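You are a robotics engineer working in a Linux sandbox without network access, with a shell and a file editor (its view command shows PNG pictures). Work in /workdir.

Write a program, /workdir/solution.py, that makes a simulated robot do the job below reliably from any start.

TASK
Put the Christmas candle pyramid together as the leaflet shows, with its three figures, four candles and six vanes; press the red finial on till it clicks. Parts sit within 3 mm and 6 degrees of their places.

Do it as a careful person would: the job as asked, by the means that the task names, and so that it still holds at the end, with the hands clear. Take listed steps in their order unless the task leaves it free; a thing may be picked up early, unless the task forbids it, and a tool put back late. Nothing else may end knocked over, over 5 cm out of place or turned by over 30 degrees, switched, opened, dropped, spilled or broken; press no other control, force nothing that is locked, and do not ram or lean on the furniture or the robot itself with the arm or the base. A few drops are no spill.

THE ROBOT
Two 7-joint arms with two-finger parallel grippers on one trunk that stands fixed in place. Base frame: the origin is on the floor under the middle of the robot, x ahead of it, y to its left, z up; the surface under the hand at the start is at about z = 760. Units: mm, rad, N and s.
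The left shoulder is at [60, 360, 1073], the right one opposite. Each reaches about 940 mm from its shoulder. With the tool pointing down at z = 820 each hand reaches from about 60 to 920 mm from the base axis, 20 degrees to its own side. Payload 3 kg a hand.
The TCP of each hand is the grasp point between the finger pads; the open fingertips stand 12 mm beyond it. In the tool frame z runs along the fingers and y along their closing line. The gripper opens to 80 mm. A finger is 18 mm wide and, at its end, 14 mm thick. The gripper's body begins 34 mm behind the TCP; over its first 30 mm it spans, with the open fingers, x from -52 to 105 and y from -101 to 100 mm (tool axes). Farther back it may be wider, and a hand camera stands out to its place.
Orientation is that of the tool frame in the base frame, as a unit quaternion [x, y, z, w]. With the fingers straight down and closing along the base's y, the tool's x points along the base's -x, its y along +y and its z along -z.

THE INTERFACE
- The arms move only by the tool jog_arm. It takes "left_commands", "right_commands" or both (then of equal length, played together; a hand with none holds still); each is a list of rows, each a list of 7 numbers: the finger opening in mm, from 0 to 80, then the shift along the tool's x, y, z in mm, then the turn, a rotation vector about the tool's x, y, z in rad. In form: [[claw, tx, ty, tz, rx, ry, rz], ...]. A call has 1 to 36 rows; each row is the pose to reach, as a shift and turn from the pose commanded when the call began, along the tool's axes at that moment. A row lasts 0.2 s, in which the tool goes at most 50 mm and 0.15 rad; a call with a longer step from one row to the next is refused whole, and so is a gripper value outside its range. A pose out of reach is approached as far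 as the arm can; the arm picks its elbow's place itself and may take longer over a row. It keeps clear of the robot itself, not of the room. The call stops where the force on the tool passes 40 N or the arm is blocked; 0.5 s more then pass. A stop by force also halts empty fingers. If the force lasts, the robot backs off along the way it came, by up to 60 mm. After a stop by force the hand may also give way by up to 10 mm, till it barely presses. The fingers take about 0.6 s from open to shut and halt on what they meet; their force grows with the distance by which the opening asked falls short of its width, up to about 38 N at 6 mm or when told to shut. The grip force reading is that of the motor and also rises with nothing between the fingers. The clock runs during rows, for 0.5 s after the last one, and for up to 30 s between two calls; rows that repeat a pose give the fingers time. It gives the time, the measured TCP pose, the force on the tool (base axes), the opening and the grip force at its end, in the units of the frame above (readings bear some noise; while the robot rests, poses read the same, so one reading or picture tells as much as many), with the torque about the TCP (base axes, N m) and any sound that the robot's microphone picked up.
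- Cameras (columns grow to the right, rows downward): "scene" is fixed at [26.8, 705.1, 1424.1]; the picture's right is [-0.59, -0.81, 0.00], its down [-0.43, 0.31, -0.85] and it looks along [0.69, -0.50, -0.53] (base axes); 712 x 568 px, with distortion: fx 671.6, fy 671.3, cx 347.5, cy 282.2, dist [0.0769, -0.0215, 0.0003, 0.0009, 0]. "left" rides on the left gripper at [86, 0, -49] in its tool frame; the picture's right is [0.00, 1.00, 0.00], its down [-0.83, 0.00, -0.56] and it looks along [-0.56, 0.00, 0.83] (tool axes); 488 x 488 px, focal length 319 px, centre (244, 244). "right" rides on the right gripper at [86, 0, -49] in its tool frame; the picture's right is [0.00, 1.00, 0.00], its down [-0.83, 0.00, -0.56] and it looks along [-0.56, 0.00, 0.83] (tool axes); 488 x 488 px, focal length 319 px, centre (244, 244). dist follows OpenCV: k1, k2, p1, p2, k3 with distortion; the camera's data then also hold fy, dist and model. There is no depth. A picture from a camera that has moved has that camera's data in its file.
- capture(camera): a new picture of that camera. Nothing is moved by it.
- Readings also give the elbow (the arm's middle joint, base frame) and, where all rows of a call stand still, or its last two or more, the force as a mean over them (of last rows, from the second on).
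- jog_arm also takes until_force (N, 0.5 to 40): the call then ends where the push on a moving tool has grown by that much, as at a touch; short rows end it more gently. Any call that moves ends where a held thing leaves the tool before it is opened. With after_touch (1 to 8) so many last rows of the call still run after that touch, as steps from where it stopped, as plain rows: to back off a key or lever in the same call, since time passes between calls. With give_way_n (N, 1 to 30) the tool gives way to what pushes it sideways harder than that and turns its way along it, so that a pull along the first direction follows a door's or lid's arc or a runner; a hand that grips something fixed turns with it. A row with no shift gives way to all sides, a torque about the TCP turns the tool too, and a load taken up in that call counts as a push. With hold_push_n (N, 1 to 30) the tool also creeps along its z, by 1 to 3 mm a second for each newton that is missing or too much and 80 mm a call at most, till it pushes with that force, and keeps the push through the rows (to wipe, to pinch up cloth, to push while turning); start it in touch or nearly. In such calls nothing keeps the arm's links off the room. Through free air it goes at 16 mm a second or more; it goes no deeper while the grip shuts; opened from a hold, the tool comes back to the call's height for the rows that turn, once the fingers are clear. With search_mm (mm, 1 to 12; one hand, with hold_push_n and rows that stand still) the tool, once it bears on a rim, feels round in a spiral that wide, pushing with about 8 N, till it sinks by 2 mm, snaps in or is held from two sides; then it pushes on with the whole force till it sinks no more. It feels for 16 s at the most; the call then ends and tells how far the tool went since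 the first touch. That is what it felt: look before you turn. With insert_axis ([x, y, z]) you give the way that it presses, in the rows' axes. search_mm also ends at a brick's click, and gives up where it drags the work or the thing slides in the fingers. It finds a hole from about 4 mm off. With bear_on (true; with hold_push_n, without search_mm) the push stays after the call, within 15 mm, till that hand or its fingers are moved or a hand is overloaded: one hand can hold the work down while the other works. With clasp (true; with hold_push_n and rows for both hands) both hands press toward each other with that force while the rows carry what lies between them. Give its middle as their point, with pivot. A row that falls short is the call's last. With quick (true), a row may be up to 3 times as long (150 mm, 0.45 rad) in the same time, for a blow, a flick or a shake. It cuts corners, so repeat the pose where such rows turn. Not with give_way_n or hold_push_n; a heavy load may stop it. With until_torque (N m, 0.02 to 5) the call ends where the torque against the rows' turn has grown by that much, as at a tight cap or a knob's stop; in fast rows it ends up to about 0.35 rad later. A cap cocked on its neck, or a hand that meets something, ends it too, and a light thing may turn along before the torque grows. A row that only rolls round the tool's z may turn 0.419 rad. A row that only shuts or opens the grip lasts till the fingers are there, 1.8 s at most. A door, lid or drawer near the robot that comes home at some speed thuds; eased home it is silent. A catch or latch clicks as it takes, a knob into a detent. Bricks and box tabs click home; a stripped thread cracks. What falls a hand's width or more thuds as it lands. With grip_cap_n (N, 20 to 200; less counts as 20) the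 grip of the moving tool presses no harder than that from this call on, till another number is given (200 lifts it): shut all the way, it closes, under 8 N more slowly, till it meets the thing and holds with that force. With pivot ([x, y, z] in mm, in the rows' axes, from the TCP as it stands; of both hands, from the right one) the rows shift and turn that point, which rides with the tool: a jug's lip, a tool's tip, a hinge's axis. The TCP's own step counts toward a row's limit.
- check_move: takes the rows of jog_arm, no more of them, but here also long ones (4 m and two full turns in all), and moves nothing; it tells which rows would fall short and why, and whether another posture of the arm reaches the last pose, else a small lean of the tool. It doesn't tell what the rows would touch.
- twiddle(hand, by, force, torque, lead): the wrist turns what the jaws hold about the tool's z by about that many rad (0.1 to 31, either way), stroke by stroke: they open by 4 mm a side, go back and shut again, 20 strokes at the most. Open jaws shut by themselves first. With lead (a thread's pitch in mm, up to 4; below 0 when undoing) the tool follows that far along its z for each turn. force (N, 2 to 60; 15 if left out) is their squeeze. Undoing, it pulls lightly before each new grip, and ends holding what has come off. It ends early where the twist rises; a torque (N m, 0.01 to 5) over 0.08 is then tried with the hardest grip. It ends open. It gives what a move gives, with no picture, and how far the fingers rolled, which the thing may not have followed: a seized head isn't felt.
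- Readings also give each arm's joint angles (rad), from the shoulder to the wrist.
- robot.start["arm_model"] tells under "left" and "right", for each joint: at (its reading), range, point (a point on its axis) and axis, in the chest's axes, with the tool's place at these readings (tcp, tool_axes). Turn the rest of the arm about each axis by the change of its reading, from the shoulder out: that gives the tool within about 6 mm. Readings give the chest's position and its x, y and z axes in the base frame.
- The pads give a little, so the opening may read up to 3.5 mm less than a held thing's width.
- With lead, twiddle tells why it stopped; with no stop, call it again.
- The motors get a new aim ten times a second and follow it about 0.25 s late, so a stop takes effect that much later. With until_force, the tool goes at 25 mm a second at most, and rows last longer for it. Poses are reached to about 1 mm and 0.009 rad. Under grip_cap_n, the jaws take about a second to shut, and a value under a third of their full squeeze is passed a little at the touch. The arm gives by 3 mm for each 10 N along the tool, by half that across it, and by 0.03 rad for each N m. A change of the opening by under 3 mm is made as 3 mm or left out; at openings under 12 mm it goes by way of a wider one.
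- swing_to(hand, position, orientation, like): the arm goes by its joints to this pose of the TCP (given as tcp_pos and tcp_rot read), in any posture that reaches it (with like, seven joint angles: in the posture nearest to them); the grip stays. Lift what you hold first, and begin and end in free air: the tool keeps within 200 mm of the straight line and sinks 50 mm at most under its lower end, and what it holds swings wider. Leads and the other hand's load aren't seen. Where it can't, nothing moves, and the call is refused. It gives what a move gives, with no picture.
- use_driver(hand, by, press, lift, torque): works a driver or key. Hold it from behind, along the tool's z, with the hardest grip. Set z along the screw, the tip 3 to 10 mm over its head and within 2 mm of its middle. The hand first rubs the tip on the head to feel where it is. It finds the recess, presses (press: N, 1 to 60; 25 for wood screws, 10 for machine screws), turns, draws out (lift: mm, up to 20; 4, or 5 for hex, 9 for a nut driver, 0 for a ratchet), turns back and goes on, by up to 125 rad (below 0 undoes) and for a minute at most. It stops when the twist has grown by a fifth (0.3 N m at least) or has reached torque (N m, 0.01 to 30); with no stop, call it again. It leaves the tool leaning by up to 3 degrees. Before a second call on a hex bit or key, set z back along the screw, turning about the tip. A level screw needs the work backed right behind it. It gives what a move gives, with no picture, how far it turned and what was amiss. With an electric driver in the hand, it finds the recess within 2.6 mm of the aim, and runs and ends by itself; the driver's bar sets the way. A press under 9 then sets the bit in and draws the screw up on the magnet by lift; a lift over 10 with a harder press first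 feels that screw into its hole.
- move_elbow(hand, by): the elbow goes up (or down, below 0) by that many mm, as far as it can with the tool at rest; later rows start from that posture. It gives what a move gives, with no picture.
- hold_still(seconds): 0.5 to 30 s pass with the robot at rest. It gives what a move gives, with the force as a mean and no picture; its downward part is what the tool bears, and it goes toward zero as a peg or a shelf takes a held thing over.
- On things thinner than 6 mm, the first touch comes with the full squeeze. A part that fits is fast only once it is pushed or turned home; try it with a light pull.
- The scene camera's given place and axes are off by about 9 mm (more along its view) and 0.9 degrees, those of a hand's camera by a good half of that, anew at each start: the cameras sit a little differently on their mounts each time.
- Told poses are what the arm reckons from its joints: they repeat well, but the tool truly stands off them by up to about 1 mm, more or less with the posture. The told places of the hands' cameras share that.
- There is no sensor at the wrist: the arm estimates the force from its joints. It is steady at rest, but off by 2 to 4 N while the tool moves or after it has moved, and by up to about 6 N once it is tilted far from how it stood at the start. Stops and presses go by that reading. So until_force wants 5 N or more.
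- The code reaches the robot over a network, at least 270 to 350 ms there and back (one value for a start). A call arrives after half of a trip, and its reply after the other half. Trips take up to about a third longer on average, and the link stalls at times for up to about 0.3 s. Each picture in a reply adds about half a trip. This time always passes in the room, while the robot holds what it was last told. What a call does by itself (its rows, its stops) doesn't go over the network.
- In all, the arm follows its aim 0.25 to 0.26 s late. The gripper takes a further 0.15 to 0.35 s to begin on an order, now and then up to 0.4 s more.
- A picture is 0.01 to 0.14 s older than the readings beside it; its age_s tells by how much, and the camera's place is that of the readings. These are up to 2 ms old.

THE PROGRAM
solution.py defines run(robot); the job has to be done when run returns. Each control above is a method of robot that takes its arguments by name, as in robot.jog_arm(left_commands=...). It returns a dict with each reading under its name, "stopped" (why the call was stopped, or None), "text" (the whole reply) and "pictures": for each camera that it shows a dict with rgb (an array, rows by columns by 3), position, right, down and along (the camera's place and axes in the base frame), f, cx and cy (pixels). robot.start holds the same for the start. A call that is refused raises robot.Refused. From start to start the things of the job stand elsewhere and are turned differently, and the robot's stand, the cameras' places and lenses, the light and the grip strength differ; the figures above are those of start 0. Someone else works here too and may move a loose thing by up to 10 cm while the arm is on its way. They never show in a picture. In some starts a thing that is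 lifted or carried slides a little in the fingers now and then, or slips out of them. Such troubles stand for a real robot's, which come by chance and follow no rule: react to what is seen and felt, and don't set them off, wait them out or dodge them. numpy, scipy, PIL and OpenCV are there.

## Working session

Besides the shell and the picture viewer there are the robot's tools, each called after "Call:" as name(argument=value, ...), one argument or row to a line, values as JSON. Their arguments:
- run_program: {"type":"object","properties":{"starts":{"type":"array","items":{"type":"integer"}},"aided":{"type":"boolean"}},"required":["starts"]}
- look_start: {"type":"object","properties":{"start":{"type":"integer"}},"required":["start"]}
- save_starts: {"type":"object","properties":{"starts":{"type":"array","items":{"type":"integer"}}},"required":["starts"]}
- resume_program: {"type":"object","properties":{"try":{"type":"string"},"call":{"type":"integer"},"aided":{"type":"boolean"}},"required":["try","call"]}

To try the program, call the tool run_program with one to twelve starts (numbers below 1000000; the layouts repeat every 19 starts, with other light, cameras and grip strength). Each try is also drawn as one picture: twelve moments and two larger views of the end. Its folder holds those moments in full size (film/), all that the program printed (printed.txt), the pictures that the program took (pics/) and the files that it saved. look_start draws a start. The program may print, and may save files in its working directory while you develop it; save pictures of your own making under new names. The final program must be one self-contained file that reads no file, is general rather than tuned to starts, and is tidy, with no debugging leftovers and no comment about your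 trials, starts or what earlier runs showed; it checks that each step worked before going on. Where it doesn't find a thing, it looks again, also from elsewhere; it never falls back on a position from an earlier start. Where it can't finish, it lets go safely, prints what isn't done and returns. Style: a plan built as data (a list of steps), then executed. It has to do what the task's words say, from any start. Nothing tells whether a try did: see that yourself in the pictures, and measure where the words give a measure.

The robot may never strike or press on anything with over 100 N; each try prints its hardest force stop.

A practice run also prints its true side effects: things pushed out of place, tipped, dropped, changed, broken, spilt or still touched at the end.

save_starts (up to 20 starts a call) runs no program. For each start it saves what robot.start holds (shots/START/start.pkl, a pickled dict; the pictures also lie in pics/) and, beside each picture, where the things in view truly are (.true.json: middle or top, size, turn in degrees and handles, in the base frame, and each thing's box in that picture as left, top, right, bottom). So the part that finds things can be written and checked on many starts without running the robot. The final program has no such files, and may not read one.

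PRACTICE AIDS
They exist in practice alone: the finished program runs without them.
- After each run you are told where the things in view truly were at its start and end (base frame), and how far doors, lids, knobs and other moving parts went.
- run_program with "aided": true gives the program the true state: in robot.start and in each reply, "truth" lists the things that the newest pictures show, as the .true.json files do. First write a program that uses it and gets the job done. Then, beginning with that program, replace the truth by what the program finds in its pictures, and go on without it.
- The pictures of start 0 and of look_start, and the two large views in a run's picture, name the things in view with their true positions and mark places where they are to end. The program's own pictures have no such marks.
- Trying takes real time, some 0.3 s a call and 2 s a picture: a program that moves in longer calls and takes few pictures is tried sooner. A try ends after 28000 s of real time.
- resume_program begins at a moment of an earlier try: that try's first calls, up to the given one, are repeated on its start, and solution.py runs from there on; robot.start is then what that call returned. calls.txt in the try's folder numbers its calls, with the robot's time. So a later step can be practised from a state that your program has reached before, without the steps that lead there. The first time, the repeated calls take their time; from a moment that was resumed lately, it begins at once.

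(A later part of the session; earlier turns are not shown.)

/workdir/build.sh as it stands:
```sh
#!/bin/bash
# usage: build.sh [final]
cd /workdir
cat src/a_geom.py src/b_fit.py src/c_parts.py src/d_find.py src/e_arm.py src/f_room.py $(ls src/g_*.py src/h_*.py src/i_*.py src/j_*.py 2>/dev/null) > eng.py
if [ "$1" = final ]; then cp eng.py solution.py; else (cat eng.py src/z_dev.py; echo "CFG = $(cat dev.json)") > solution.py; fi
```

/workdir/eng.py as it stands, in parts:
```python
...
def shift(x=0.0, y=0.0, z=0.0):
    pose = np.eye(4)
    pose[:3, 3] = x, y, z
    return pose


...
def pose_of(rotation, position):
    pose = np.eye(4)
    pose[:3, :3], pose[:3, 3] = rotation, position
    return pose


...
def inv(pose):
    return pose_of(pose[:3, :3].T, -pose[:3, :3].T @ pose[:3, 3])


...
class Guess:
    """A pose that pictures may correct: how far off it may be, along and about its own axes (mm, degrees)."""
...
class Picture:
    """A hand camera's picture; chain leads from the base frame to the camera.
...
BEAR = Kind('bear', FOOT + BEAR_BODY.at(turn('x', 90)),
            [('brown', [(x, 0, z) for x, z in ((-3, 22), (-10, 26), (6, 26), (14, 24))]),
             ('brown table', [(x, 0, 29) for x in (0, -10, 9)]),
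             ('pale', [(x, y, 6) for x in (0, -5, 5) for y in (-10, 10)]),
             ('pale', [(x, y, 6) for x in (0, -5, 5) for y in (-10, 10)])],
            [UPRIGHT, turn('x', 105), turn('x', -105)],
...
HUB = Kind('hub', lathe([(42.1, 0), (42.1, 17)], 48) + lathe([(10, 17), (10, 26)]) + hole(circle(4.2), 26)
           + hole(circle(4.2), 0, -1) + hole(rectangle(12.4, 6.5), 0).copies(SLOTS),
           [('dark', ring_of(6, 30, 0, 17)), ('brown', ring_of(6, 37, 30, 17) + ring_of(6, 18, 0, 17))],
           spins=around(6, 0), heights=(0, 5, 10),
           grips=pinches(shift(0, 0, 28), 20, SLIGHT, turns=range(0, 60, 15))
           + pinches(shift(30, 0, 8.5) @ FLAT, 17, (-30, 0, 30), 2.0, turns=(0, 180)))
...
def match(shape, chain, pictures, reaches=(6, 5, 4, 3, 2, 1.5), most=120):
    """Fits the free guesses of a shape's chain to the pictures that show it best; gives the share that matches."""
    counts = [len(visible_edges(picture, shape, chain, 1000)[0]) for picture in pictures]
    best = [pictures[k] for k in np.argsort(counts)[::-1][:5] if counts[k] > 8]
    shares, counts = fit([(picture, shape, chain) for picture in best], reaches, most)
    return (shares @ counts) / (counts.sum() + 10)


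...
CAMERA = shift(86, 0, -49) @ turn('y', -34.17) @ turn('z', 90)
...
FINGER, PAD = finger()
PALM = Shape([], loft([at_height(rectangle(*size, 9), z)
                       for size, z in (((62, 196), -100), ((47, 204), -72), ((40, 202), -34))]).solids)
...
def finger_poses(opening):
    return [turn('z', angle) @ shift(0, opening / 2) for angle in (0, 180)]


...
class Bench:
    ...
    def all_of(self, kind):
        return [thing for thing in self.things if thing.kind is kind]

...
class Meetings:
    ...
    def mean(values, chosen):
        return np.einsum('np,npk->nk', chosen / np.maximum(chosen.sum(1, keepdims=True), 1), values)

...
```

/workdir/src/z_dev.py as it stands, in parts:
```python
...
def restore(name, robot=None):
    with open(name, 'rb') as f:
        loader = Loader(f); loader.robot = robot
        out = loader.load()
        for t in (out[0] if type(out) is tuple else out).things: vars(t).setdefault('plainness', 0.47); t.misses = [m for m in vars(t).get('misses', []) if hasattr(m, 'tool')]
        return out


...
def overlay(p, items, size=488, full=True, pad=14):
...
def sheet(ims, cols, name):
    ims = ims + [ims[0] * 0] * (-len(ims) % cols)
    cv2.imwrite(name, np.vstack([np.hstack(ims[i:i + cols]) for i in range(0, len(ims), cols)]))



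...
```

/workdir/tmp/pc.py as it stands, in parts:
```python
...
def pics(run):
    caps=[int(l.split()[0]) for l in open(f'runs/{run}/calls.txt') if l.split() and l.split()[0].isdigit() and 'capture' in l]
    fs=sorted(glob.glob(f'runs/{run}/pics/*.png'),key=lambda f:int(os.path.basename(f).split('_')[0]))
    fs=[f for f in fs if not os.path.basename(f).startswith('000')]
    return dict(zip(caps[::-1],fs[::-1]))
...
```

```bash
cd /workdir && awk '$1>=919 && $1<=932' runs/034_start97/log.txt | cut -c1-200; echo; awk '$1>=655 && $1<=668' runs/034_start81/log.txt | cut -c1-200
```

```text
 919  1684s     r swing  tcp [ 500.1 -440.4 1079.5] q [-0.22 -0.31  0.04  2.38  0.01  1.07 -0.19] d 2.5 err 0.03 late 0.5 w 34.0  
 919  1684s seek finial [('0.57', [945, 153, 798], 85)]
 919  1684s choose NONE ['[944.12 170.96 796.53] yaw -92.0 tilt 84.6']
 919  1684s choose_any None
 919  1684s PRINT put a finial on the spindle: the finial cannot be picked up as it seems to lie
 920  1694s     l swing  tcp [ 716.3  290.4 1044.2] q [-0.31  0.32  0.35  1.8   0.46  0.96  0.18] d 0.6 err 0.03 late -0.5 w 0.0  
 921  1696s     l swing  tcp [865.9 247.4 882. ] q [-0.48  1.12  0.75  1.33  0.93  0.58  0.44] d 0.8 err 0.02 late 0.1 w 0.0  
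 923  1701s     l swing  tcp [ 747.2  246.3 1084.9] q [-0.8   0.43  0.95  1.89  0.94  0.62 -1.45] d 1.9 err 0.01 late 0.5 w 0.0  
 924  1704s     l swing  tcp [923.1 253.3 905.4] q [-0.3   1.24  0.7   0.92  0.08  0.68 -3.13] d 1.7 err 0.06 late -0.1 w 0.0  
 925  1704s   track finial  0.59 n3 [946.07 171.14 798.11] yaw -97.9 tilt 86.9
 925  1704s choose NONE ['[946.07 171.14 798.11] yaw -97.9 tilt 86.9']
 925  1704s choose_any None
 925  1704s PRINT put a finial on the spindle: the finial cannot be picked up as it seems to lie
 927  1711s     l swing  tcp [ 747.3  244.4 1087.8] q [-0.84  0.46  1.01  1.89  0.89  0.61 -1.42] d 1.7 err 0.02 late 2.6 w 0.0  
 928  1714s     l swing  tcp [867.3 246.7 882.7] q [-0.47  1.12  0.74  1.33  0.95  0.58  0.43] d 1.9 err 0.02 late -0.1 w 0.0  
 929  1714s   track finial  0.59 n3 [946.16 171.39 798.26] yaw -98.5 tilt 87.0
 929  1714s choose NONE ['[946.16 171.39 798.26] yaw -98.5 tilt 87.0']
 929  1714s choose_any None
 929  1714s PRINT put a finial on the spindle: the finial cannot be picked up as it seems to lie
 931  1721s     l swing  tcp [ 748.9  246.7 1085.9] q [-0.79  0.44  0.95  1.88  0.94  0.64 -1.45] d 1.9 err 0.01 late 2.5 w 0.0  
 932  1724s     l swing  tcp [924.7 253.4 907. ] q [-0.29  1.24  0.69  0.91  0.1   0.68 -3.14] d 1.7 err 0.04 late -0.1 w 0.0  

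 656  1210s   track vane  0.65 n12 in hand [ 5.02  0.38 -3.99  0.   -1.78 -0.3 ] on host [29.51 -0.15 35.27 -0.15 -0.5   0.25]
 657  1217s     r jog_arm 11 {'until_force': 7} tcp [766.4  35.4 968. ] F [ 0.6 -4.   3.3] w 1.4 
 659  1217s   track vane  0.72 n2 in hand [ 4.6   0.26 -3.53 -0.39 -1.55 -0.06] on host [29.31 -0.24 17.13  0.02 -1.05  0.18]
 660  1221s     r jog_arm 9  tcp [773.1 -32.  976.9] F [ 1.9 -2.7 -1.5] w 18.5 
 662  1221s   track vane LOST 0.45 n12 [767.42  91.01 954.2 ] yaw -96.1 tilt 0.4 on host [29.31 -0.24 17.13  0.02 -1.05  0.18]
 662  1221s PRINT put a vane on the hub: the vane is not where it was
 664  1230s     l swing  tcp [ 761.3   98.2 1041.1] q [ 0.02  0.59  0.35  1.41  0.22  0.99 -2.66] d 2.9 err 0.03 late 3.8 w 47.6  
 665  1230s   track vane  0.71 n3 [768.66  88.34 954.55] yaw -96.6 tilt 5.5
 665  1230s choose vane cost 10.9 [ 844.47 -102.16  777.29] yaw 98.8 tilt 73.9 r[w18 o34 at [ 2 -8 24] lean 36 az 195] => l[w2 o18 at [60  3 13] lean 47 az 100] -> l[w2 o18 at [60  3 13] lean 63 az 14
 666  1235s     r swing  tcp [ 785.2 -141.6  876.5] q [ 0.25  0.81 -0.02  1.42  0.53  0.81 -0.23] d 0.9 err 0.01 late 0.6 w 18.5  
 667  1237s     r swing  tcp [ 798.3 -111.   827.4] q [ 0.33  0.89 -0.05  1.62 -0.35 -0.    0.53] d 0.9 err 0.02 late -0.1 w 18.5  
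 668  1237s   track vane  0.74 n2 [ 844.43 -100.87  775.26] yaw 99.1 tilt 74.1
```

```bash
cd /workdir && cat tmp/pc.py; cat devlib.py | head -30; cat p2.py; ls runs/034_start95 runs/034_start87; cat ed.py
```

```text
"""python tmp/pc.py RUN:call ... : the picture taken at each call -> tmp/a.png"""
import sys,json,glob,os,cv2,numpy as np
def pics(run):
    caps=[int(l.split()[0]) for l in open(f'runs/{run}/calls.txt') if l.split() and l.split()[0].isdigit() and 'capture' in l]
    fs=sorted(glob.glob(f'runs/{run}/pics/*.png'),key=lambda f:int(os.path.basename(f).split('_')[0]))
    fs=[f for f in fs if not os.path.basename(f).startswith('000')]
    return dict(zip(caps[::-1],fs[::-1]))
if __name__=='__main__':
    T=[]
    for a in sys.argv[1:]:
        run,c=a.split(':'); P=pics(run); c=min(P,key=lambda k:abs(k-int(c)))
        im=cv2.imread(P[c]); im=(255*(im/255.)**.8).astype('u1'); cv2.putText(im,'%s %d'%(run[-2:],c),(4,18),0,.6,(0,255,255),2); T.append(im)
    cols=4; T+=[T[0]*0]*(-len(T)%cols); cv2.imwrite('tmp/a.png',np.vstack([np.hstack(T[i:i+cols]) for i in range(0,len(T),cols)]))
from solution import *
import json,glob,sys
def survey_of(run):
    bench,taken=restore(f'runs/{run}/survey.pkl')
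    for p in taken: p.rgb=p.rgb.astype('f4')
    return bench,taken
def truth(s):
    d={}
    for f in glob.glob(f'shots/{s%19}/pics/*.true.json'):
        for t in json.load(open(f))['things']: d[(t['name'],tuple(t['centre']))]=t
    return list(d.values())
def wire(shape):
    E=[]
    for s in shape.solids:
        h=ConvexHull(s)
        for i,nb in enumerate(h.neighbors):
            for j in nb:
                if j>i and h.equations[i,:3]@h.equations[j,:3]<.9999:
                    a,b=[v for v in h.simplices[i] if v in h.simplices[j]]; E.append(np.r_[s[a],s[b],h.equations[i,:3],h.equations[j,:3],0])
    return Shape(E)
"""Runs PLAN offline on a detected world with ideal actions."""
from devlib import *
import solution as S
out=[]
def hold_(h): h.arm.chain=[Guess(h.tool@inv(h.arm.bias.pose)),h.arm.bias]; h.arm.width=h.grip.width-1; h.arm.held=h.thing; h.thing.put(h.arm,h.arm.pose@inv(h.grip.settled))
def pick(bench,h): out.append('(%d,%d t%d) '%(*h.thing.middle[:2],tilt_of(h.thing.pose))+desc(h)+(' ROUGH skew %d'%angle_between(h.grip.pose,h.grip.settled) if h.grip not in h.thing.kind.grips else '')); hold_(h)
def hand_over(bench,g,t): out.append('=> '+desc(t)); g.arm.held=None; hold_(t)
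def put_down(bench,h): out.append('DOWN (%d,%d t%d)'%(*h.pose[:2,3],tilt_of(h.pose))); h.arm.held=None; h.thing.put(None,h.pose)
def place(bench,h,step,host):
    d=h.pose[:3,3]-bench.things[0].middle; z=h.tool[:3,2]
    out.append('-> az%d lean %d/%d o%d'%(np.degrees(np.arctan2(d[1],d[0]))%360,np.degrees(np.arccos(np.clip(-z[2],-1,1))),np.degrees(np.arctan2(-z[1],-z[0]))%360,h.opening-h.grip.width)); h.arm.held=None
    seat=min(step.seats,key=lambda s:np.linalg.norm(apply(host.pose@s,h.thing.shape.middle)-apply(h.pose,h.thing.shape.middle))); h.thing.put(host,host.pose@seat)
def turn_by(bench,host,deg):
    h,arc=choose_crank(bench,host,deg); out.append('CRANK %d '%deg+desc(h)); host.put(host.parent,host.pose@turn('z',deg))
for f in (pick,hand_over,put_down,place,turn_by): setattr(S,f.__name__,f)
def simulate(bench,only=(),short=False):
    for step in PLAN:
      if isinstance(step,LookOver): break
      while True:
        t=time.time(); out.clear(); put=isinstance(step,Put); n=put and len(step.free_seats(bench))
        try:
            if only and step.kind.name not in only: raise Trouble('skip')
            for _ in range(9):
                if step.advance(bench) or put and len(step.free_seats(bench))<n: break
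            else: raise Trouble('LOOP')
        except Trouble as e:
            out.append('FAIL '+str(e))
            if put:
                th=([a.held for a in bench.arms if a.held]+[x for x in bench.all_of(step.kind) if not x.parent])[0]; out.append(pp(th.pose))
                th.put(bench.all_of(step.host)[0],step.free_seats(bench)[-1])
                for a in bench.arms: a.held=None
        line=' '.join(out)
        if out and 'skip' not in line and not (short and len(out)==2 and 'FAIL' not in line): print('%-9s %2.0fs'%(step.kind.name,time.time()-t),line,flush=True)
        if not put or not step.free_seats(bench): break
def set_down(bench,arm): out.append('SETDOWN')
S.set_down=set_down
if __name__=='__main__':
  for s in [a for a in sys.argv[1:] if a[0].isdigit()]:
    bench=restore(f'tmp/bench{s}.pkl' if s.isdigit() else f'runs/{s}/ck00.pkl'); bench=bench[0] if type(bench) is tuple else bench
    for t in bench.things: t.put(None,grounded(t.kind,min((t.pose@l for l in t.kind.likenesses),key=lambda p:angle_between(p,FACING))))
    print('start',s,'by',round(bench.things[0].middle[1])); simulate(bench,[a for a in sys.argv[1:] if a[0].isalpha()],'-s' in sys.argv)
runs/034_start87:
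calls.txt
ck00.pkl
ck01.pkl
ck02.pkl
ck03.pkl
ck04.pkl
ck05.pkl
ck06.pkl
ck07.pkl
ck08.pkl
ck09.pkl
ck10.pkl
ck11.pkl
ck12.pkl
ck13.pkl
film
film.png
last.pkl
last.png
log.txt
pics
printed.txt
solution.py
step00.png
step01.png
step02.png
step03.png
step04.png
step05.png
step06.png
step07.png
step08.png
step09.png
step10.png
step11.png
step12.png
survey.png

runs/034_start95:
calls.txt
ck00.pkl
ck01.pkl
ck02.pkl
ck03.pkl
ck04.pkl
ck05.pkl
film
film.png
last.pkl
last.png
log.txt
pics
printed.txt
solution.py
step00.png
step01.png
step02.png
step03.png
step04.png
survey.png
def sub(p,a,b):
    s=open('src/'+p).read(); assert s.count(a)==1,(p,a,s.count(a)); open('src/'+p,'w').write(s.replace(a,b))
def between(p,a,b,new):
    s=open('src/'+p).read(); i=s.index(a); j=s.index(b,i) if b else len(s); open('src/'+p,'w').write(s[:i]+new+s[j:])
```

```bash
cd /workdir && for f in runs/02[37]_*/log.txt runs/034_*/log.txt; do grep -n "left the tool" $f | head -3 | while IFS=: read n rest; do echo "$(dirname $f | cut -c6-) $(echo $rest | cut -c1-90) | $(tail -n +$n $f | grep -m1 PRINT | cut -c18-70) | $(tail -n +$n $f | grep -m1 'seek' | cut -c12-80) | $(tail -2 $f | head -1 | cut -c18-50)"; done; done; echo; for f in runs/02[37]_*/log.txt runs/034_*/log.txt; do grep -H "LOST" $f | head -4 | cut -c6-130; done
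```

```text
023_start62 272 506s l swing_to tcp [763. 205.3 960.7] F [ 0.3 -0.1 -0.2] w 36.0 STOP stopped (right h |  put a vane on the hub: the left camera finds no plac |  seek beam [('1.02', [630, -354, 775], 6)] |  FAILED at step 15 Trouble('the l
023_start65 677 1172s r swing_to tcp [684.9 -53.6 907.7] F [-0.6 -0.5 0.5] w 0.0 STOP stopped (right h |  put a vane on the hub: the vane is not where it was |  seek vane [('0.98', [733, -21, 808], 5)] |  ALL STEPS DONE
027_start70 75 171s l swing_to tcp [706.1 226.8 840.3] F [-1.5 1.8 -0.2] w 0.0 STOP stopped (left hand |  put a turntable on the base: the turntable is not wh |  seek turntable [('0.90', [703, 237, 786], 1)] |  FAILED at step 14 Trouble('it co
027_start71 601 1179s r jog_arm 13 tcp [751.4 -70.3 820.8] F [-1.6 1.3 -0.7] w 0.0 STOP stopped in row |  put a vane on the hub: the vane is not where it was |  seek vane [('0.91', [793, -60, 787], 2)] |  ALL STEPS DONE
027_start71 664 1315s r swing_to tcp [ 789.9 -216. 889.4] F [-1.3 0.9 -0.7] w 0.0 STOP stopped (right  |  put a vane on the hub: the vane is not where it was |  seek vane [('1.02', [792, -180, 778], 48)] |  ALL STEPS DONE
027_start75 682 1191s r swing_to tcp [590.8 -66.1 903.8] F [ 1.1 -0.7 -0.5] w 0.0 STOP stopped (right  |  put a vane on the hub: the vane is not where it was |  seek vane [('0.94', [583, -34, 814], 5)] |  FAILED at step 21 Trouble('it co
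027_start79 585 1057s r swing_to tcp [ 756.8 -258.9 953. ] F [-1.8 3.2 3.3] w 0.0 STOP stopped (right  |  put a vane on the hub: the vane is not where it was |  seek vane [('0.94', [721, -271, 783], 150)] |  FAILED at step 14 Trouble('it co
027_start79 640 1174s r swing_to tcp [ 633.5 -211.1 941. ] F [-0.8 0.7 0.9] w 0.0 STOP stopped (right  |  put a vane on the hub: the vane is not where it was |  seek vane a vane was not found |  FAILED at step 14 Trouble('it co
034_start87 466 842s r swing L tcp [ 726.6 -17.8 1045.7] q [ 0.16 0.63 0.43 1.31 -0.23 1.11 -0.19] d 0 |  put a hub on the spindle: the hub is not where it wa |  seek hub a hub was not found |  FAILED at step 13 Trouble('it co
034_start95 235 428s r jog_arm 4 tcp [601.4 56. 823.8] F [ 1.2 -0.5 0.6] w 0.0 STOP stopped in row 4 ( |  put a bear on the turntable: the bear is not where i |  seek bear [('0.72', [957, 0, 803], 104)] |  FAILED at step 5 Trouble('it cou
034_start97 711 1299s r jog_arm 16 {'until_force': 6} tcp [ 874.3 -409.9 792.3] F [ 0.9 -0.2 0. ] w 0. |  put a vane on the hub: the vane is not where it was |  seek vane [('1.08', [854, -414, 773], 150)] |  FAILED at step 15 Trouble('it co

023_start61/log.txt: 716  1248s   track finial LOST 0.07 n3 [ 899.61 -185.79  767.38] yaw -97.2 tilt 51.7
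023_start62/log.txt: 271   504s   track beam LOST 0.44 n13 in hand [0. 0. 0. 0. 0. 0.]
023_start63/log.txt: 690  1214s   track finial LOST 0.33 n3 [ 909.36 -305.2   769.67] yaw -123.3 tilt 88.0
023_start64/log.txt: 128   270s   track spruce LOST 0.47 n3 [744.4  532.41 770.07] yaw -85.9 tilt 0.3
023_start64/log.txt: 163   339s   track spruce LOST 0.47 n3 [807.54 419.95 770.23] yaw -92.8 tilt 1.0
023_start64/log.txt: 171   354s   track spruce LOST 0.48 n3 [807.1  419.73 770.38] yaw -91.6 tilt 1.7
023_start64/log.txt: 179   370s   track spruce LOST 0.46 n3 [807.3  420.04 770.41] yaw -95.0 tilt 1.8
023_start65/log.txt: 740  1306s   track finial LOST 0.48 n3 [ 903.51 -264.08  766.8 ] yaw -103.4 tilt 52.4
023_start65/log.txt: 750  1327s   track finial LOST 0.5 n3 [ 896.72 -260.79  768.13] yaw -94.9 tilt 59.4
023_start66/log.txt: 778  1398s   track finial LOST 0.42 n12 [773.35 -30.04 963.96] yaw -91.6 tilt 0.5 on host [ -0.33   0.57
023_start68/log.txt: 655  1126s   track vane LOST 0.12 n3 [ 780.84 -458.92  773.3 ] yaw 55.6 tilt 4.0
027_start69/log.txt: 208   393s   track bear LOST 0.37 n3 [693.22 394.59 770.1 ] yaw 41.5 tilt 1.9
027_start69/log.txt: 214   409s   track bear LOST 0.09 n3 [693.22 394.59 770.1 ] yaw 41.5 tilt 1.9
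027_start69/log.txt: 745  1332s   track finial LOST 0.16 n3 [ 886.85 -338.74  779.72] yaw -120.4 tilt 121.6
027_start69/log.txt: 749  1340s   track finial LOST 0.14 n3 [ 886.85 -338.74  779.72] yaw -120.4 tilt 121.6
027_start70/log.txt: 663  1285s   track vane LOST 0.15 n12 [795.72   3.8  954.33] yaw -32.5 tilt 1.3 on host [15.   26.39 15.
027_start70/log.txt: 666  1296s   track vane LOST 0.18 n3 [795.72   3.8  954.33] yaw -32.5 tilt 1.3
027_start70/log.txt: 704  1388s   track vane LOST 0.45 n3 in hand [-0.52  0.54  0.12  0.65 -3.5  -0.64]
027_start70/log.txt: 709  1398s   track vane LOST 0.32 n32 in hand [-0.52  0.54  0.12  0.65 -3.5  -0.64]
027_start71/log.txt: 456   902s   track vane LOST 0.46 n3 in hand [  0.28   0.89   5.42   1.48 -10.45   0.01]
027_start71/log.txt: 717  1436s   track finial LOST 0.05 n3 [ 819.17 -231.95  779.58] yaw -102.3 tilt 90.4
027_start71/log.txt: 720  1441s   track finial LOST 0.04 n3 [ 819.17 -231.95  779.58] yaw -102.3 tilt 90.4
027_start72/log.txt: 214   420s   track bear LOST 0.42 n3 [800.89 421.5  769.92] yaw 73.4 tilt 1.9
027_start72/log.txt: 220   434s   track bear LOST 0.23 n3 [800.89 421.5  769.92] yaw 73.4 tilt 1.9
027_start72/log.txt: 361   700s   track beam LOST 0.35 n12 in hand [ 0.29 -0.    1.12 -0.1  -0.15  0.18] on host [  0.31   0.
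027_start72/log.txt: 368   712s   track beam LOST 0.3 n32 in hand [ 0.29 -0.    1.12 -0.1  -0.15  0.18]
027_start75/log.txt: 672  1164s   track vane LOST 0.29 n13 in hand [0. 0. 0. 0. 0. 0.]
027_start75/log.txt: 679  1176s   track vane LOST 0.37 n32 in hand [0. 0. 0. 0. 0. 0.]
027_start75/log.txt: 721  1270s   track finial LOST 0.06 n3 [ 675.32 -391.44  779.47] yaw -130.8 tilt 90.1
027_start75/log.txt: 725  1277s   track finial LOST 0.05 n3 [ 675.32 -391.44  779.47] yaw -130.8 tilt 90.1
027_start76/log.txt: 497   950s   track vane LOST 0.43 n3 in hand [ 1.8  -0.28 -2.4   0.04 -7.35  0.31]
027_start78/log.txt: 193   377s   track bear LOST 0.16 n3 [599.46 349.06 760.04] yaw 56.0 tilt 0.2
027_start78/log.txt: 197   384s   track bear LOST 0.09 n3 [599.46 349.06 760.04] yaw 56.0 tilt 0.2
027_start79/log.txt: 279   534s   track beam LOST 0.08 n3 [ 646.9  -377.04  770.24] yaw -87.2 tilt 0.4
027_start79/log.txt: 284   544s   track beam LOST 0.05 n3 [ 646.9  -377.04  770.24] yaw -87.2 tilt 0.4
027_start79/log.txt: 717  1368s   track vane LOST 0.14 n3 [ 613.95 -150.01  925.89] yaw -81.3 tilt 117.9
027_start79/log.txt: 795  1584s   track vane LOST 0.15 n3 [ 613.95 -150.01  925.89] yaw -81.3 tilt 117.9
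027_start80/log.txt: 661  1244s   track finial LOST 0.07 n3 [ 899.28 -186.08  767.46] yaw -101.9 tilt 52.1
027_start80/log.txt: 665  1252s   track finial LOST 0.04 n3 [ 899.28 -186.08  767.46] yaw -101.9 tilt 52.1
034_start81/log.txt: 156   313s   track spruce LOST 0.44 n3 [707.12 525.88 770.07] yaw -93.4 tilt 0.3
034_start81/log.txt: 662  1221s   track vane LOST 0.45 n12 [767.42  91.01 954.2 ] yaw -96.1 tilt 0.4 on host [29.31 -0.24 17.
034_start81/log.txt: 766  1420s   track finial LOST 0.1 n3 [ 742.36 -223.87  779.55] yaw -156.7 tilt 90.3
034_start81/log.txt: 769  1425s   track finial LOST 0.07 n3 [ 742.36 -223.87  779.55] yaw -156.7 tilt 90.3
034_start84/log.txt: 734  1448s   track vane LOST 0.15 n3 [ 675.38 -146.17  831.03] yaw -179.9 tilt 115.7
034_start84/log.txt: 738  1455s   track vane LOST 0.13 n3 [ 675.38 -146.17  831.03] yaw -179.9 tilt 115.7
034_start85/log.txt: 647  1191s   track vane LOST 0.14 n3 [ 809.96 -484.45  775.79] yaw -98.0 tilt 89.8
034_start85/log.txt: 651  1200s   track vane LOST 0.11 n3 [ 809.96 -484.45  775.79] yaw -98.0 tilt 89.8
034_start87/log.txt: 542  1012s   track hub LOST 0.27 n3 [ 725.57  -18.28 1013.73] yaw 44.4 tilt 2.1
034_start89/log.txt: 234   449s   track bear LOST 0.33 n3 [599.11 142.91 760.16] yaw -0.0 tilt 0.6
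034_start89/log.txt: 238   457s   track bear LOST 0.08 n3 [599.11 142.91 760.16] yaw -0.0 tilt 0.6
034_start89/log.txt: 705  1280s   track vane LOST 0.21 n3 [599.56 122.55 773.24] yaw -87.3 tilt 23.3
034_start89/log.txt: 710  1287s   track vane LOST 0.13 n3 [599.56 122.55 773.24] yaw -87.3 tilt 23.3
034_start95/log.txt: 285   547s   track bear LOST 0.43 n3 [942.61  -5.74 806.55] yaw -66.5 tilt 104.1
034_start95/log.txt: 343   691s   track bear LOST 0.43 n3 [636.35  54.29 774.53] yaw -88.7 tilt 103.8
034_start95/log.txt: 350   706s   track bear LOST 0.44 n3 [636.35  54.29 774.53] yaw -88.7 tilt 103.8
034_start95/log.txt: 374   768s   track bear LOST 0.35 n3 [624.66  54.05 773.14] yaw -102.3 tilt 91.1
034_start97/log.txt: 703  1281s   track vane LOST 0.25 n13 in hand [0. 0. 0. 0. 0. 0.]
034_start97/log.txt: 710  1290s   track vane LOST 0.45 n32 in hand [0. 0. 0. 0. 0. 0.]
034_start97/log.txt: 831  1490s   track finial LOST 0.46 n12 in hand [0. 0. 0. 0. 0. 0.] on host [  0.41  -0.08 211.25   0.28
```

```bash
cd /workdir && ./build.sh && ls runs/034_start87/pics | head -8; cat runs/034_start87/pics/010_*.json | head -30; head -12 runs/034_start87/calls.txt; awk '$1>=464 && $1<=480' runs/034_start87/log.txt | cut -c1-150; awk '$1>=228 && $1<=248' runs/034_start95/log.txt | cut -c1-200
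```

```text
000_left.json
000_left.png
000_right.json
000_right.png
000_scene.json
000_scene.png
001_right.json
001_right.png
1 0.2 s capture
2 2.8 s swing_to
3 3.2 s capture
4 4.4 s capture
5 6.5 s swing_to
6 6.8 s capture
7 9.4 s swing_to
8 9.8 s capture
9 12.8 s swing_to
10 13.2 s capture
11 17.6 s swing_to
12 17.9 s capture
 464   838s   track hub  0.86 n2 in hand [ 0.42 -0.09  0.64 -0.24  0.08 -0.34]
 464   838s choose hub cost 1.5 [ 679.97 -274.9   820.13] yaw 76.9 tilt 0.2 inhand  -> r[w19 o35 at [ 0  0 32] lean 10 az 205]
 465   840s     r swing L tcp [ 675.7  -86.8 1042.3] q [ 0.09  0.37  0.35  1.7  -0.03  0.99 -0.58] d 0.8 err 0.01 late 0.5 w 17.9  
 466   842s     r swing L tcp [ 726.6  -17.8 1045.7] q [ 0.16  0.63  0.43  1.31 -0.23  1.11 -0.19] d 0.4 err 0.01 late 0.2 w 0.0 STOP stopped (right h
 466   842s PRINT put a hub on the spindle: the hub is not where it was
 467   845s     l swing  tcp [751.2 196.  859.2] q [-0.27  0.94  0.32  1.54  1.34  1.22  0.72] d 0.4 err 0.01 late 0.1 w 29.6  
 468   847s     l swing  tcp [635.4  89.6 935.6] q [-0.13  0.39  0.51  2.08  1.09  0.55 -0.05] d 0.8 err 0.01 late -0.1 w 29.6  
 470   851s     l swing  tcp [728.4 148.7 907.3] q [-0.59  0.87  0.87  1.82  1.03  0.61  1.58] d 1.6 err 0.03 late 0.5 w 29.6  
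 472   854s     l swing  tcp [657.8 150.3 907.7] q [-0.74  0.76  0.99  2.07  1.2   0.56  1.4 ] d 0.3 err 0.01 late 0.6 w 29.6  
 473   856s     l swing  tcp [600.3 107.7 830.8] q [-0.1   0.54  0.52  2.18  0.68  0.26  1.14] d 0.6 err 0.03 late 0.1 w 29.6  
 474   858s     l swing  tcp [580.2  10.7 927.9] q [ 0.54  0.32  0.07  2.29  0.12 -0.04  0.93] d 0.6 err 0.01 late 0.2 w 29.6  
 476   865s     l swing  tcp [613.1 234.8 874.8] q [ 0.23  0.47 -0.21  2.01  0.96  1.11 -1.51] d 2.4 err 0.03 late 0.5 w 29.6  
 478   868s     l swing  tcp [618.  358.3 953.9] q [-0.02  0.31 -0.04  1.94  0.23  1.18 -0.71] d 0.8 err 0.01 late 0.7 w 29.6  
 480   870s     l swing  tcp [617.2 579.3 954.1] q [-0.26  0.46 -0.17  1.7   0.17  1.31 -1.03] d 0.3 err 0.04 late 0.4 w 29.6  
 228   416s     r jog_arm 1  tcp [ 500.3 -440.5 1078.9] F [-0.3 -0.7  0.5] w 49.0 
 229   419s     r swing  tcp [602.6  -3.9 837.5] q [0.21 0.62 0.28 1.94 1.29 0.65 0.87] d 1.3 err 0.01 late 0.0 w 49.0  
 230   419s   track bear  0.58 n3 [601.9   57.05 760.41] yaw -1.1 tilt 0.8
 231   422s     r jog_arm 7  tcp [602.5  38.4 800.2] F [ 1.8 -1.6  1.1] w 49.0 
 232   422s   track bear  0.61 n3 [601.8   56.7  761.22] yaw -1.8 tilt 1.1
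 233   424s     r jog_arm 5 {'until_force': 10} tcp [603.1  55.2 786.2] F [ 2.1 -1.   0.8] w 49.0 
 234   426s     r jog_arm 1  tcp [603.3  54.7 786.7] F [ 0.8 -0.5  1.6] w 32.8 
 235   428s     r jog_arm 4  tcp [601.4  56.  823.8] F [ 1.2 -0.5  0.6] w 0.0 STOP stopped in row 4 (right hand): the held thing left the tool; the commanded pose is now the measured one
 235   428s PRINT put a bear on the turntable: the bear is not where it was
 236   431s     l swing  tcp [596.1 158.6 937.3] q [ 0.36  0.33 -0.12  1.98  0.48  1.06 -0.86] d 0.7 err 0.03 late 0.8 w 29.5  
 238   436s     l swing  tcp [456.4 138.6 863.6] q [ 0.34  0.13  0.03  2.71  2.48  0.86 -1.36] d 2.0 err 0.06 late 1.1 w 29.5  
 240   440s     l swing  tcp [632.6 200.9 843.3] q [-0.41  0.74  0.51  1.82  0.61  1.08 -3.09] d 1.9 err 0.02 late 0.3 w 29.5  
 241   442s     l swing  tcp [703.1 200.7 843.3] q [-0.34  0.92  0.48  1.49  0.52  1.2  -2.99] d 0.3 err 0.03 late 0.0 w 29.5  
 243   450s     l swing  tcp [669.3 149.  905. ] q [-0.08  0.66  0.26  1.66  0.73  1.21 -1.62] d 1.4 err 0.02 late 0.2 w 29.5  
 244   452s     l swing  tcp [647.5 119.2 918.3] q [ 0.16  0.54  0.04  1.78  0.87  1.14 -0.28] d 1.3 err 0.00 late -0.1 w 29.5  
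 245   454s     l swing  tcp [647.3 119.6 848.5] q [ 0.18  0.67  0.04  1.76  0.91  1.07 -0.38] d 0.1 err 0.01 late -0.1 w 29.5  
 247   457s     l swing  tcp [ 560.8  380.2 1100. ] q [ 0.11 -0.16 -0.14  2.18 -0.02  1.12 -0.02] d 0.9 err 0.01 late 0.4 w 29.5  
 248   462s     l swing  tcp [656.9 116.  849.3] q [-0.09  0.63  0.42  1.89  0.53  0.67 -2.97] d 3.0 err 0.03 late -0.1 w 29.5  cat: 'runs/034_start87/pics/010_*.json': No such file or directory
```

```bash
cd /workdir && for f in runs/02[37]_*/log.txt runs/034_*/log.txt; do echo "$(dirname $f | cut -c6-): $(grep 'choose bear' $f | sed 's/.*tilt [0-9.]* //' | sed 's/ at \[[^]]*\]//g' | tr '\n' '|' | cut -c1-330)"; done; cat runs/034_start87/pics/001_right.json; cat tmp/pl.py
```

```text
023_start57: 
023_start58: inhand  -> l[w14 o30 lean 19 az 179]|r[w33 o49 lean 30 az 270]  -> r[w33 o49 lean 30 az 182]|r[w33 o49 lean 30 az 271]  -> r[w33 o49 lean 30 az 182]|inhand  -> r[w34 o50 lean 30 az 180]|
023_start59: l[w33 o49 lean 29 az 326]  -> l[w33 o49 lean 30 az 181]|inhand  -> l[w34 o50 lean 31 az 178]|
023_start60: l[w33 o49 lean 50 az 220]  -> l[w33 o49 lean 50 az 180]|inhand  -> l[w34 o50 lean 50 az 180]|
023_start61: l[w33 o49 lean 31 az 19]  -> l[w33 o49 lean 30 az 181]|inhand  -> l[w34 o50 lean 30 az 181]|l[w33 o49 lean 29 az 175]  -> l[w33 o49 lean 30 az 181]|inhand  -> l[w34 o50 lean 30 az 177]|
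023_start62: l[w33 o49 lean 30 az 132]  -> l[w33 o49 lean 30 az 183]|inhand  -> l[w34 o50 lean 30 az 182]|
023_start63: inhand  -> l[w34 o50 lean 1 az 85]|r[w33 o49 lean 30 az 270]  -> r[w33 o49 lean 30 az 182]|r[w33 o49 lean 30 az 269]  -> r[w33 o49 lean 30 az 182]|inhand  -> r[w34 o50 lean 31 az 180]|
023_start64: 
023_start65: l[w33 o49 lean 49 az 262]  -> l[w33 o49 lean 50 az 181]|inhand  -> l[w34 o50 lean 50 az 180]|
023_start66: l[w33 o49 lean 31 az 147]  -> l[w33 o49 lean 30 az 182]|inhand  -> l[w34 o50 lean 30 az 179]|
023_start67: l[w33 o49 lean 30 az 76]  -> l[w33 o49 lean 30 az 181]|inhand  -> l[w33 o49 lean 30 az 180]|
023_start68: l[w33 o49 lean 30 az 301]  -> l[w33 o49 lean 30 az 180]|inhand  -> l[w34 o50 lean 32 az 181]|
027_start69: l[w33 o49 lean 30 az 311]  -> l[w33 o49 lean 30 az 179]|l[w33 o49 lean 49 az 307]  -> l[w33 o49 lean 50 az 179]|inhand  -> l[w34 o50 lean 50 az 178]|inhand  -> l[w34 o50 lean 50 az 178]|inhand  -> l[w34 o50 lean 50 az 178]|
027_start70: inhand  -> l[w33 o49 lean 11 az 86]|r[w33 o49 lean 30 az 270]  -> r[w33 o49 lean 30 az 177]|r[w33 o49 lean 30 az 268]  -> r[w33 o49 lean 30 az 177]|inhand  -> r[w34 o50 lean 30 az 178]|
027_start71: l[w33 o49 lean 30 az 65]  -> l[w33 o49 lean 30 az 179]|inhand  -> l[w34 o50 lean 30 az 182]|
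027_start72: inhand  -> l[w33 o49 lean 3 az 340]|l[w33 o49 lean 30 az 180]  -> l[w33 o49 lean 30 az 180]|l[w33 o49 lean 30 az 179]  -> l[w33 o49 lean 30 az 180]|inhand  -> l[w34 o50 lean 31 az 179]|
027_start73: l[w33 o49 lean 31 az 333]  -> l[w33 o49 lean 30 az 180]|inhand  -> l[w34 o50 lean 31 az 177]|
027_start74: l[w33 o49 lean 30 az 52]  -> l[w33 o49 lean 30 az 180]|inhand  -> l[w34 o50 lean 30 az 178]|
027_start75: l[w33 o49 lean 50 az 222]  -> l[w33 o49 lean 50 az 180]|inhand  -> l[w34 o50 lean 49 az 181]|
027_start76: inhand  -> l[w13 o29 lean 10 az 183]|r[w33 o49 lean 50 az 270]  -> r[w33 o49 lean 50 az 180]|l[w33 o49 lean 50 az 270]  -> l[w33 o49 lean 50 az 180]|inhand  -> l[w34 o50 lean 51 az 179]|
027_start77: inhand  -> l[w14 o30 lean 20 az 183]|r[w33 o49 lean 30 az 270]  -> r[w33 o49 lean 30 az 179]|r[w33 o49 lean 30 az 271]  -> r[w33 o49 lean 30 az 179]|inhand  -> r[w34 o50 lean 30 az 177]|
027_start78: l[w33 o49 lean 30 az 326]  -> l[w33 o49 lean 30 az 180]|l[w33 o49 lean 29 az 325]  -> l[w33 o49 lean 30 az 180]|inhand  -> l[w34 o50 lean 30 az 180]|
027_start79: l[w33 o49 lean 50 az 220]  -> l[w33 o49 lean 50 az 181]|inhand  -> l[w34 o50 lean 50 az 179]|
027_start80: l[w33 o49 lean 29 az 17]  -> l[w33 o49 lean 30 az 179]|inhand  -> l[w34 o50 lean 30 az 176]|
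034_start81: l[w33 o49 lean 29 az 130]  -> l[w33 o49 lean 30 az 178]|inhand  -> l[w33 o49 lean 30 az 185]|
034_start82: inhand  -> l[w33 o49 lean 1 az 123]|r[w33 o49 lean 30 az 270]  -> r[w33 o49 lean 30 az 180]|r[w33 o49 lean 30 az 270]  -> r[w33 o49 lean 30 az 180]|inhand  -> r[w34 o50 lean 30 az 176]|
034_start83: l[w33 o49 lean 49 az 206]  -> l[w33 o49 lean 50 az 178]|inhand  -> l[w34 o50 lean 51 az 178]|
034_start84: l[w33 o49 lean 50 az 262]  -> l[w33 o49 lean 50 az 180]|inhand  -> l[w34 o50 lean 50 az 179]|
034_start85: l[w33 o49 lean 30 az 146]  -> l[w33 o49 lean 30 az 178]|inhand  -> l[w34 o50 lean 30 az 175]|
034_start86: 
034_start87: inhand  -> l[w13 o29 lean 0 az 12]|r[w33 o49 lean 30 az 270]  -> r[w33 o49 lean 30 az 179]|r[w33 o49 lean 30 az 270]  -> r[w33 o49 lean 30 az 179]|inhand  -> r[w34 o50 lean 30 az 177]|
034_start89: inhand  -> l[w34 o50 lean 11 az 88]|r[w33 o49 lean 30 az 270]  -> r[w33 o49 lean 30 az 182]|r[w33 o49 lean 30 az 270]  -> r[w33 o49 lean 30 az 182]|inhand  -> l[w13 o29 lean 1 az 57]|r[w33 o49 lean 30 az 270]  -> r[w33 o49 lean 30 az 182]|l[w33 o49 lean 50 az 270]  -> l[w33 o49 lean 50 az 182]|inhand  -> l[w34 o50 lean 51 az 182
034_start91: inhand  -> l[w34 o50 lean 21 az 92]|r[w33 o49 lean 30 az 270]  -> r[w33 o49 lean 30 az 181]|r[w33 o49 lean 30 az 271]  -> r[w33 o49 lean 30 az 181]|inhand  -> r[w34 o50 lean 29 az 184]|
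034_start94: l[w33 o49 lean 49 az 224]  -> l[w33 o49 lean 50 az 181]|inhand  -> l[w34 o50 lean 50 az 181]|
034_start95: inhand  -> l[w14 o30 lean 9 az 182]|l[w33 o49 lean 50 az 270]  -> l[w33 o49 lean 50 az 178]|r[w33 o49 lean 49 az 271]  -> r[w33 o49 lean 50 az 178]|r[w26 o42 lean 14 az 179] => l[w33 o49 lean 50 az 60] -> l[w33 o49 lean 30 az 178]|
034_start97: l[w33 o49 lean 30 az 326]  -> l[w33 o49 lean 30 az 180]|inhand  -> l[w34 o50 lean 30 az 179]|
{"position": [514.1, -251.5, 1102.9], "right": [0.0001, 1.0, -0.0005], "down": [0.8274, 0.0003, 0.5617], "along": [0.5617, -0.0005, -0.8274], "f": 318.8, "cx": 244.0, "cy": 244.0, "age_s": 0.028}"""python tmp/pl.py RUN c0 c1 : pictures taken between calls c0..c1 -> tmp/a.png"""
import sys,json,glob,os,cv2,numpy as np
run,c0,c1=sys.argv[1],int(sys.argv[2]),int(sys.argv[3]); cols=int(sys.argv[4]) if len(sys.argv)>4 else 4
caps=[int(l.split()[0]) for l in open(f'runs/{run}/calls.txt') if l.split() and l.split()[0].isdigit() and 'capture' in l]
fs=sorted(glob.glob(f'runs/{run}/pics/*.png'),key=lambda f:int(os.path.basename(f).split('_')[0]))
fs=[f for f in fs if not os.path.basename(f).startswith('000')]
print(len(caps),len(fs))
T=[]
for c,f in zip(caps[::-1],fs[::-1]):
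    if c0<=c<=c1:
        im=cv2.imread(f); cv2.putText(im,'%d %s'%(c,os.path.basename(f)),(4,18),0,.6,(0,255,255),2); T.insert(0,cv2.resize(im,(1560//cols,1560//cols)) if cols>3 else im); print(c,f,json.load(open(f[:-3]+'json'))['position'])
T+=[T[0]*0]*(-len(T)%cols); cv2.imwrite('tmp/a.png',np.vstack([np.hstack(T[i:i+cols]) for i in range(0,len(T),cols)]))
```

```bash
cd /workdir && cat > lp.py <<'E'
"""rebuild Pictures of a run from its files"""
from devlib import *
import sys; sys.path.insert(0,'tmp')
from pc import pics
import re
def widths(run):
    w={'l':[(0,80.)],'r':[(0,80.)]}
    for l in open(f'runs/{run}/log.txt'):
        m=re.match(r'\s*(\d+)\s+\d+s\s+([lr]) (swing|jog).* w ([\d.]+)',l)
        if m: w[m[2]].append((int(m[1]),float(m[4])))
    return w
def load(run,bench,c0,c1):
    P=pics(run); W=widths(run); out=[]
    for c in sorted(P):
        if c0<=c<=c1:
            f=P[c]; d=json.load(open(f[:-3]+'json')); d['rgb']=cv2.imread(f)[...,::-1]
            arm=bench.arms['right' in f]
            cam=pose_of(Rotation.from_matrix(np.c_[d['right'],d['down'],d['along']]).as_matrix(),d['position'])
            told=cam@inv(CAMERA@shift(0,0,np.mean(arm.offsets[:8])))
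            ch=[Guess(told),arm.bias]
            p=Picture(d,ch+[arm.mount],cast=arm.cast); p.call=c
            w=[x for k,x in W[arm.side[0]] if k<=c][-1]
            p.hands=[(FINGER,ch+[Guess(q)]) for q in finger_poses(w)]+[(PALM,ch)]
            p.covers=[(t.shape,t.chain) for t in bench.things]
            out.append(p)
    return out
E
cat > tmp/t1.py <<'E'
from lp import *
ims=[]
for run,ck,kind,c0,c1 in (('034_start87','ck13',HUB,467,475),('034_start95','ck05',BEAR,236,242)):
    b=restore(f'runs/{run}/{ck}.pkl')[0]; t=b.all_of(kind)[0]; b.things.remove(t)
    P=load(run,b,c0,c1); print([p.call for p in P])
    ims+=[overlay(p,p.covers,488) for p in P]
sheet(ims,3,'tmp/a.png')
E
PYTHONPATH=. python tmp/t1.py
```

```text
Traceback (most recent call last):
  File "/workdir/tmp/t1.py", line 1, in <module>
    from lp import *
  File "/workdir/lp.py", line 2, in <module>
    from devlib import *
  File "/workdir/devlib.py", line 1, in <module>
    from solution import *
  File "/workdir/solution.py", line 6, in <module>
    import cv2
ModuleNotFoundError: No module named 'cv2'
```

View /workdir/tmp/a.png

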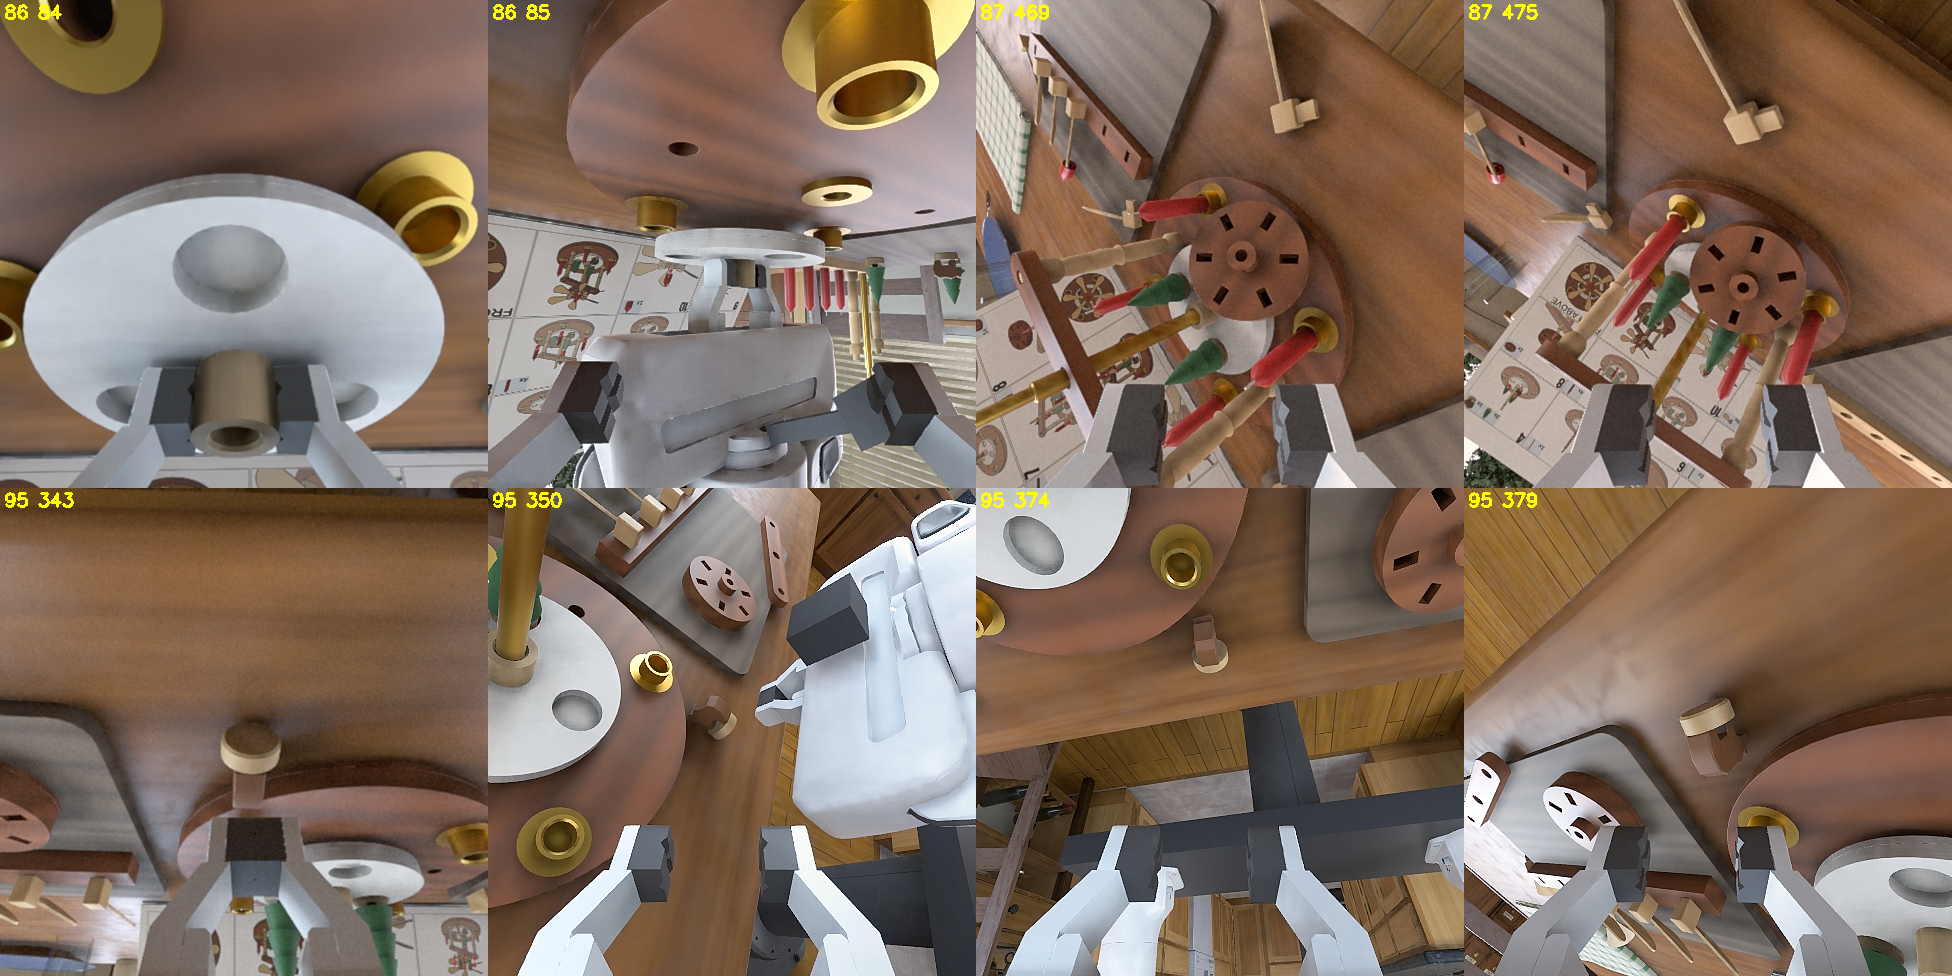

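```bash
cd /workdir && echo $PYTHONPATH; cat > py <<'E'
#!/bin/bash
cd /workdir; PYTHONPATH=/workdir:$PYTHONPATH timeout ${T:-500} python "$@"
E
chmod +x py; ./py tmp/t1.py
```

```text
[469, 471, 475]
[237, 239, 242]
```

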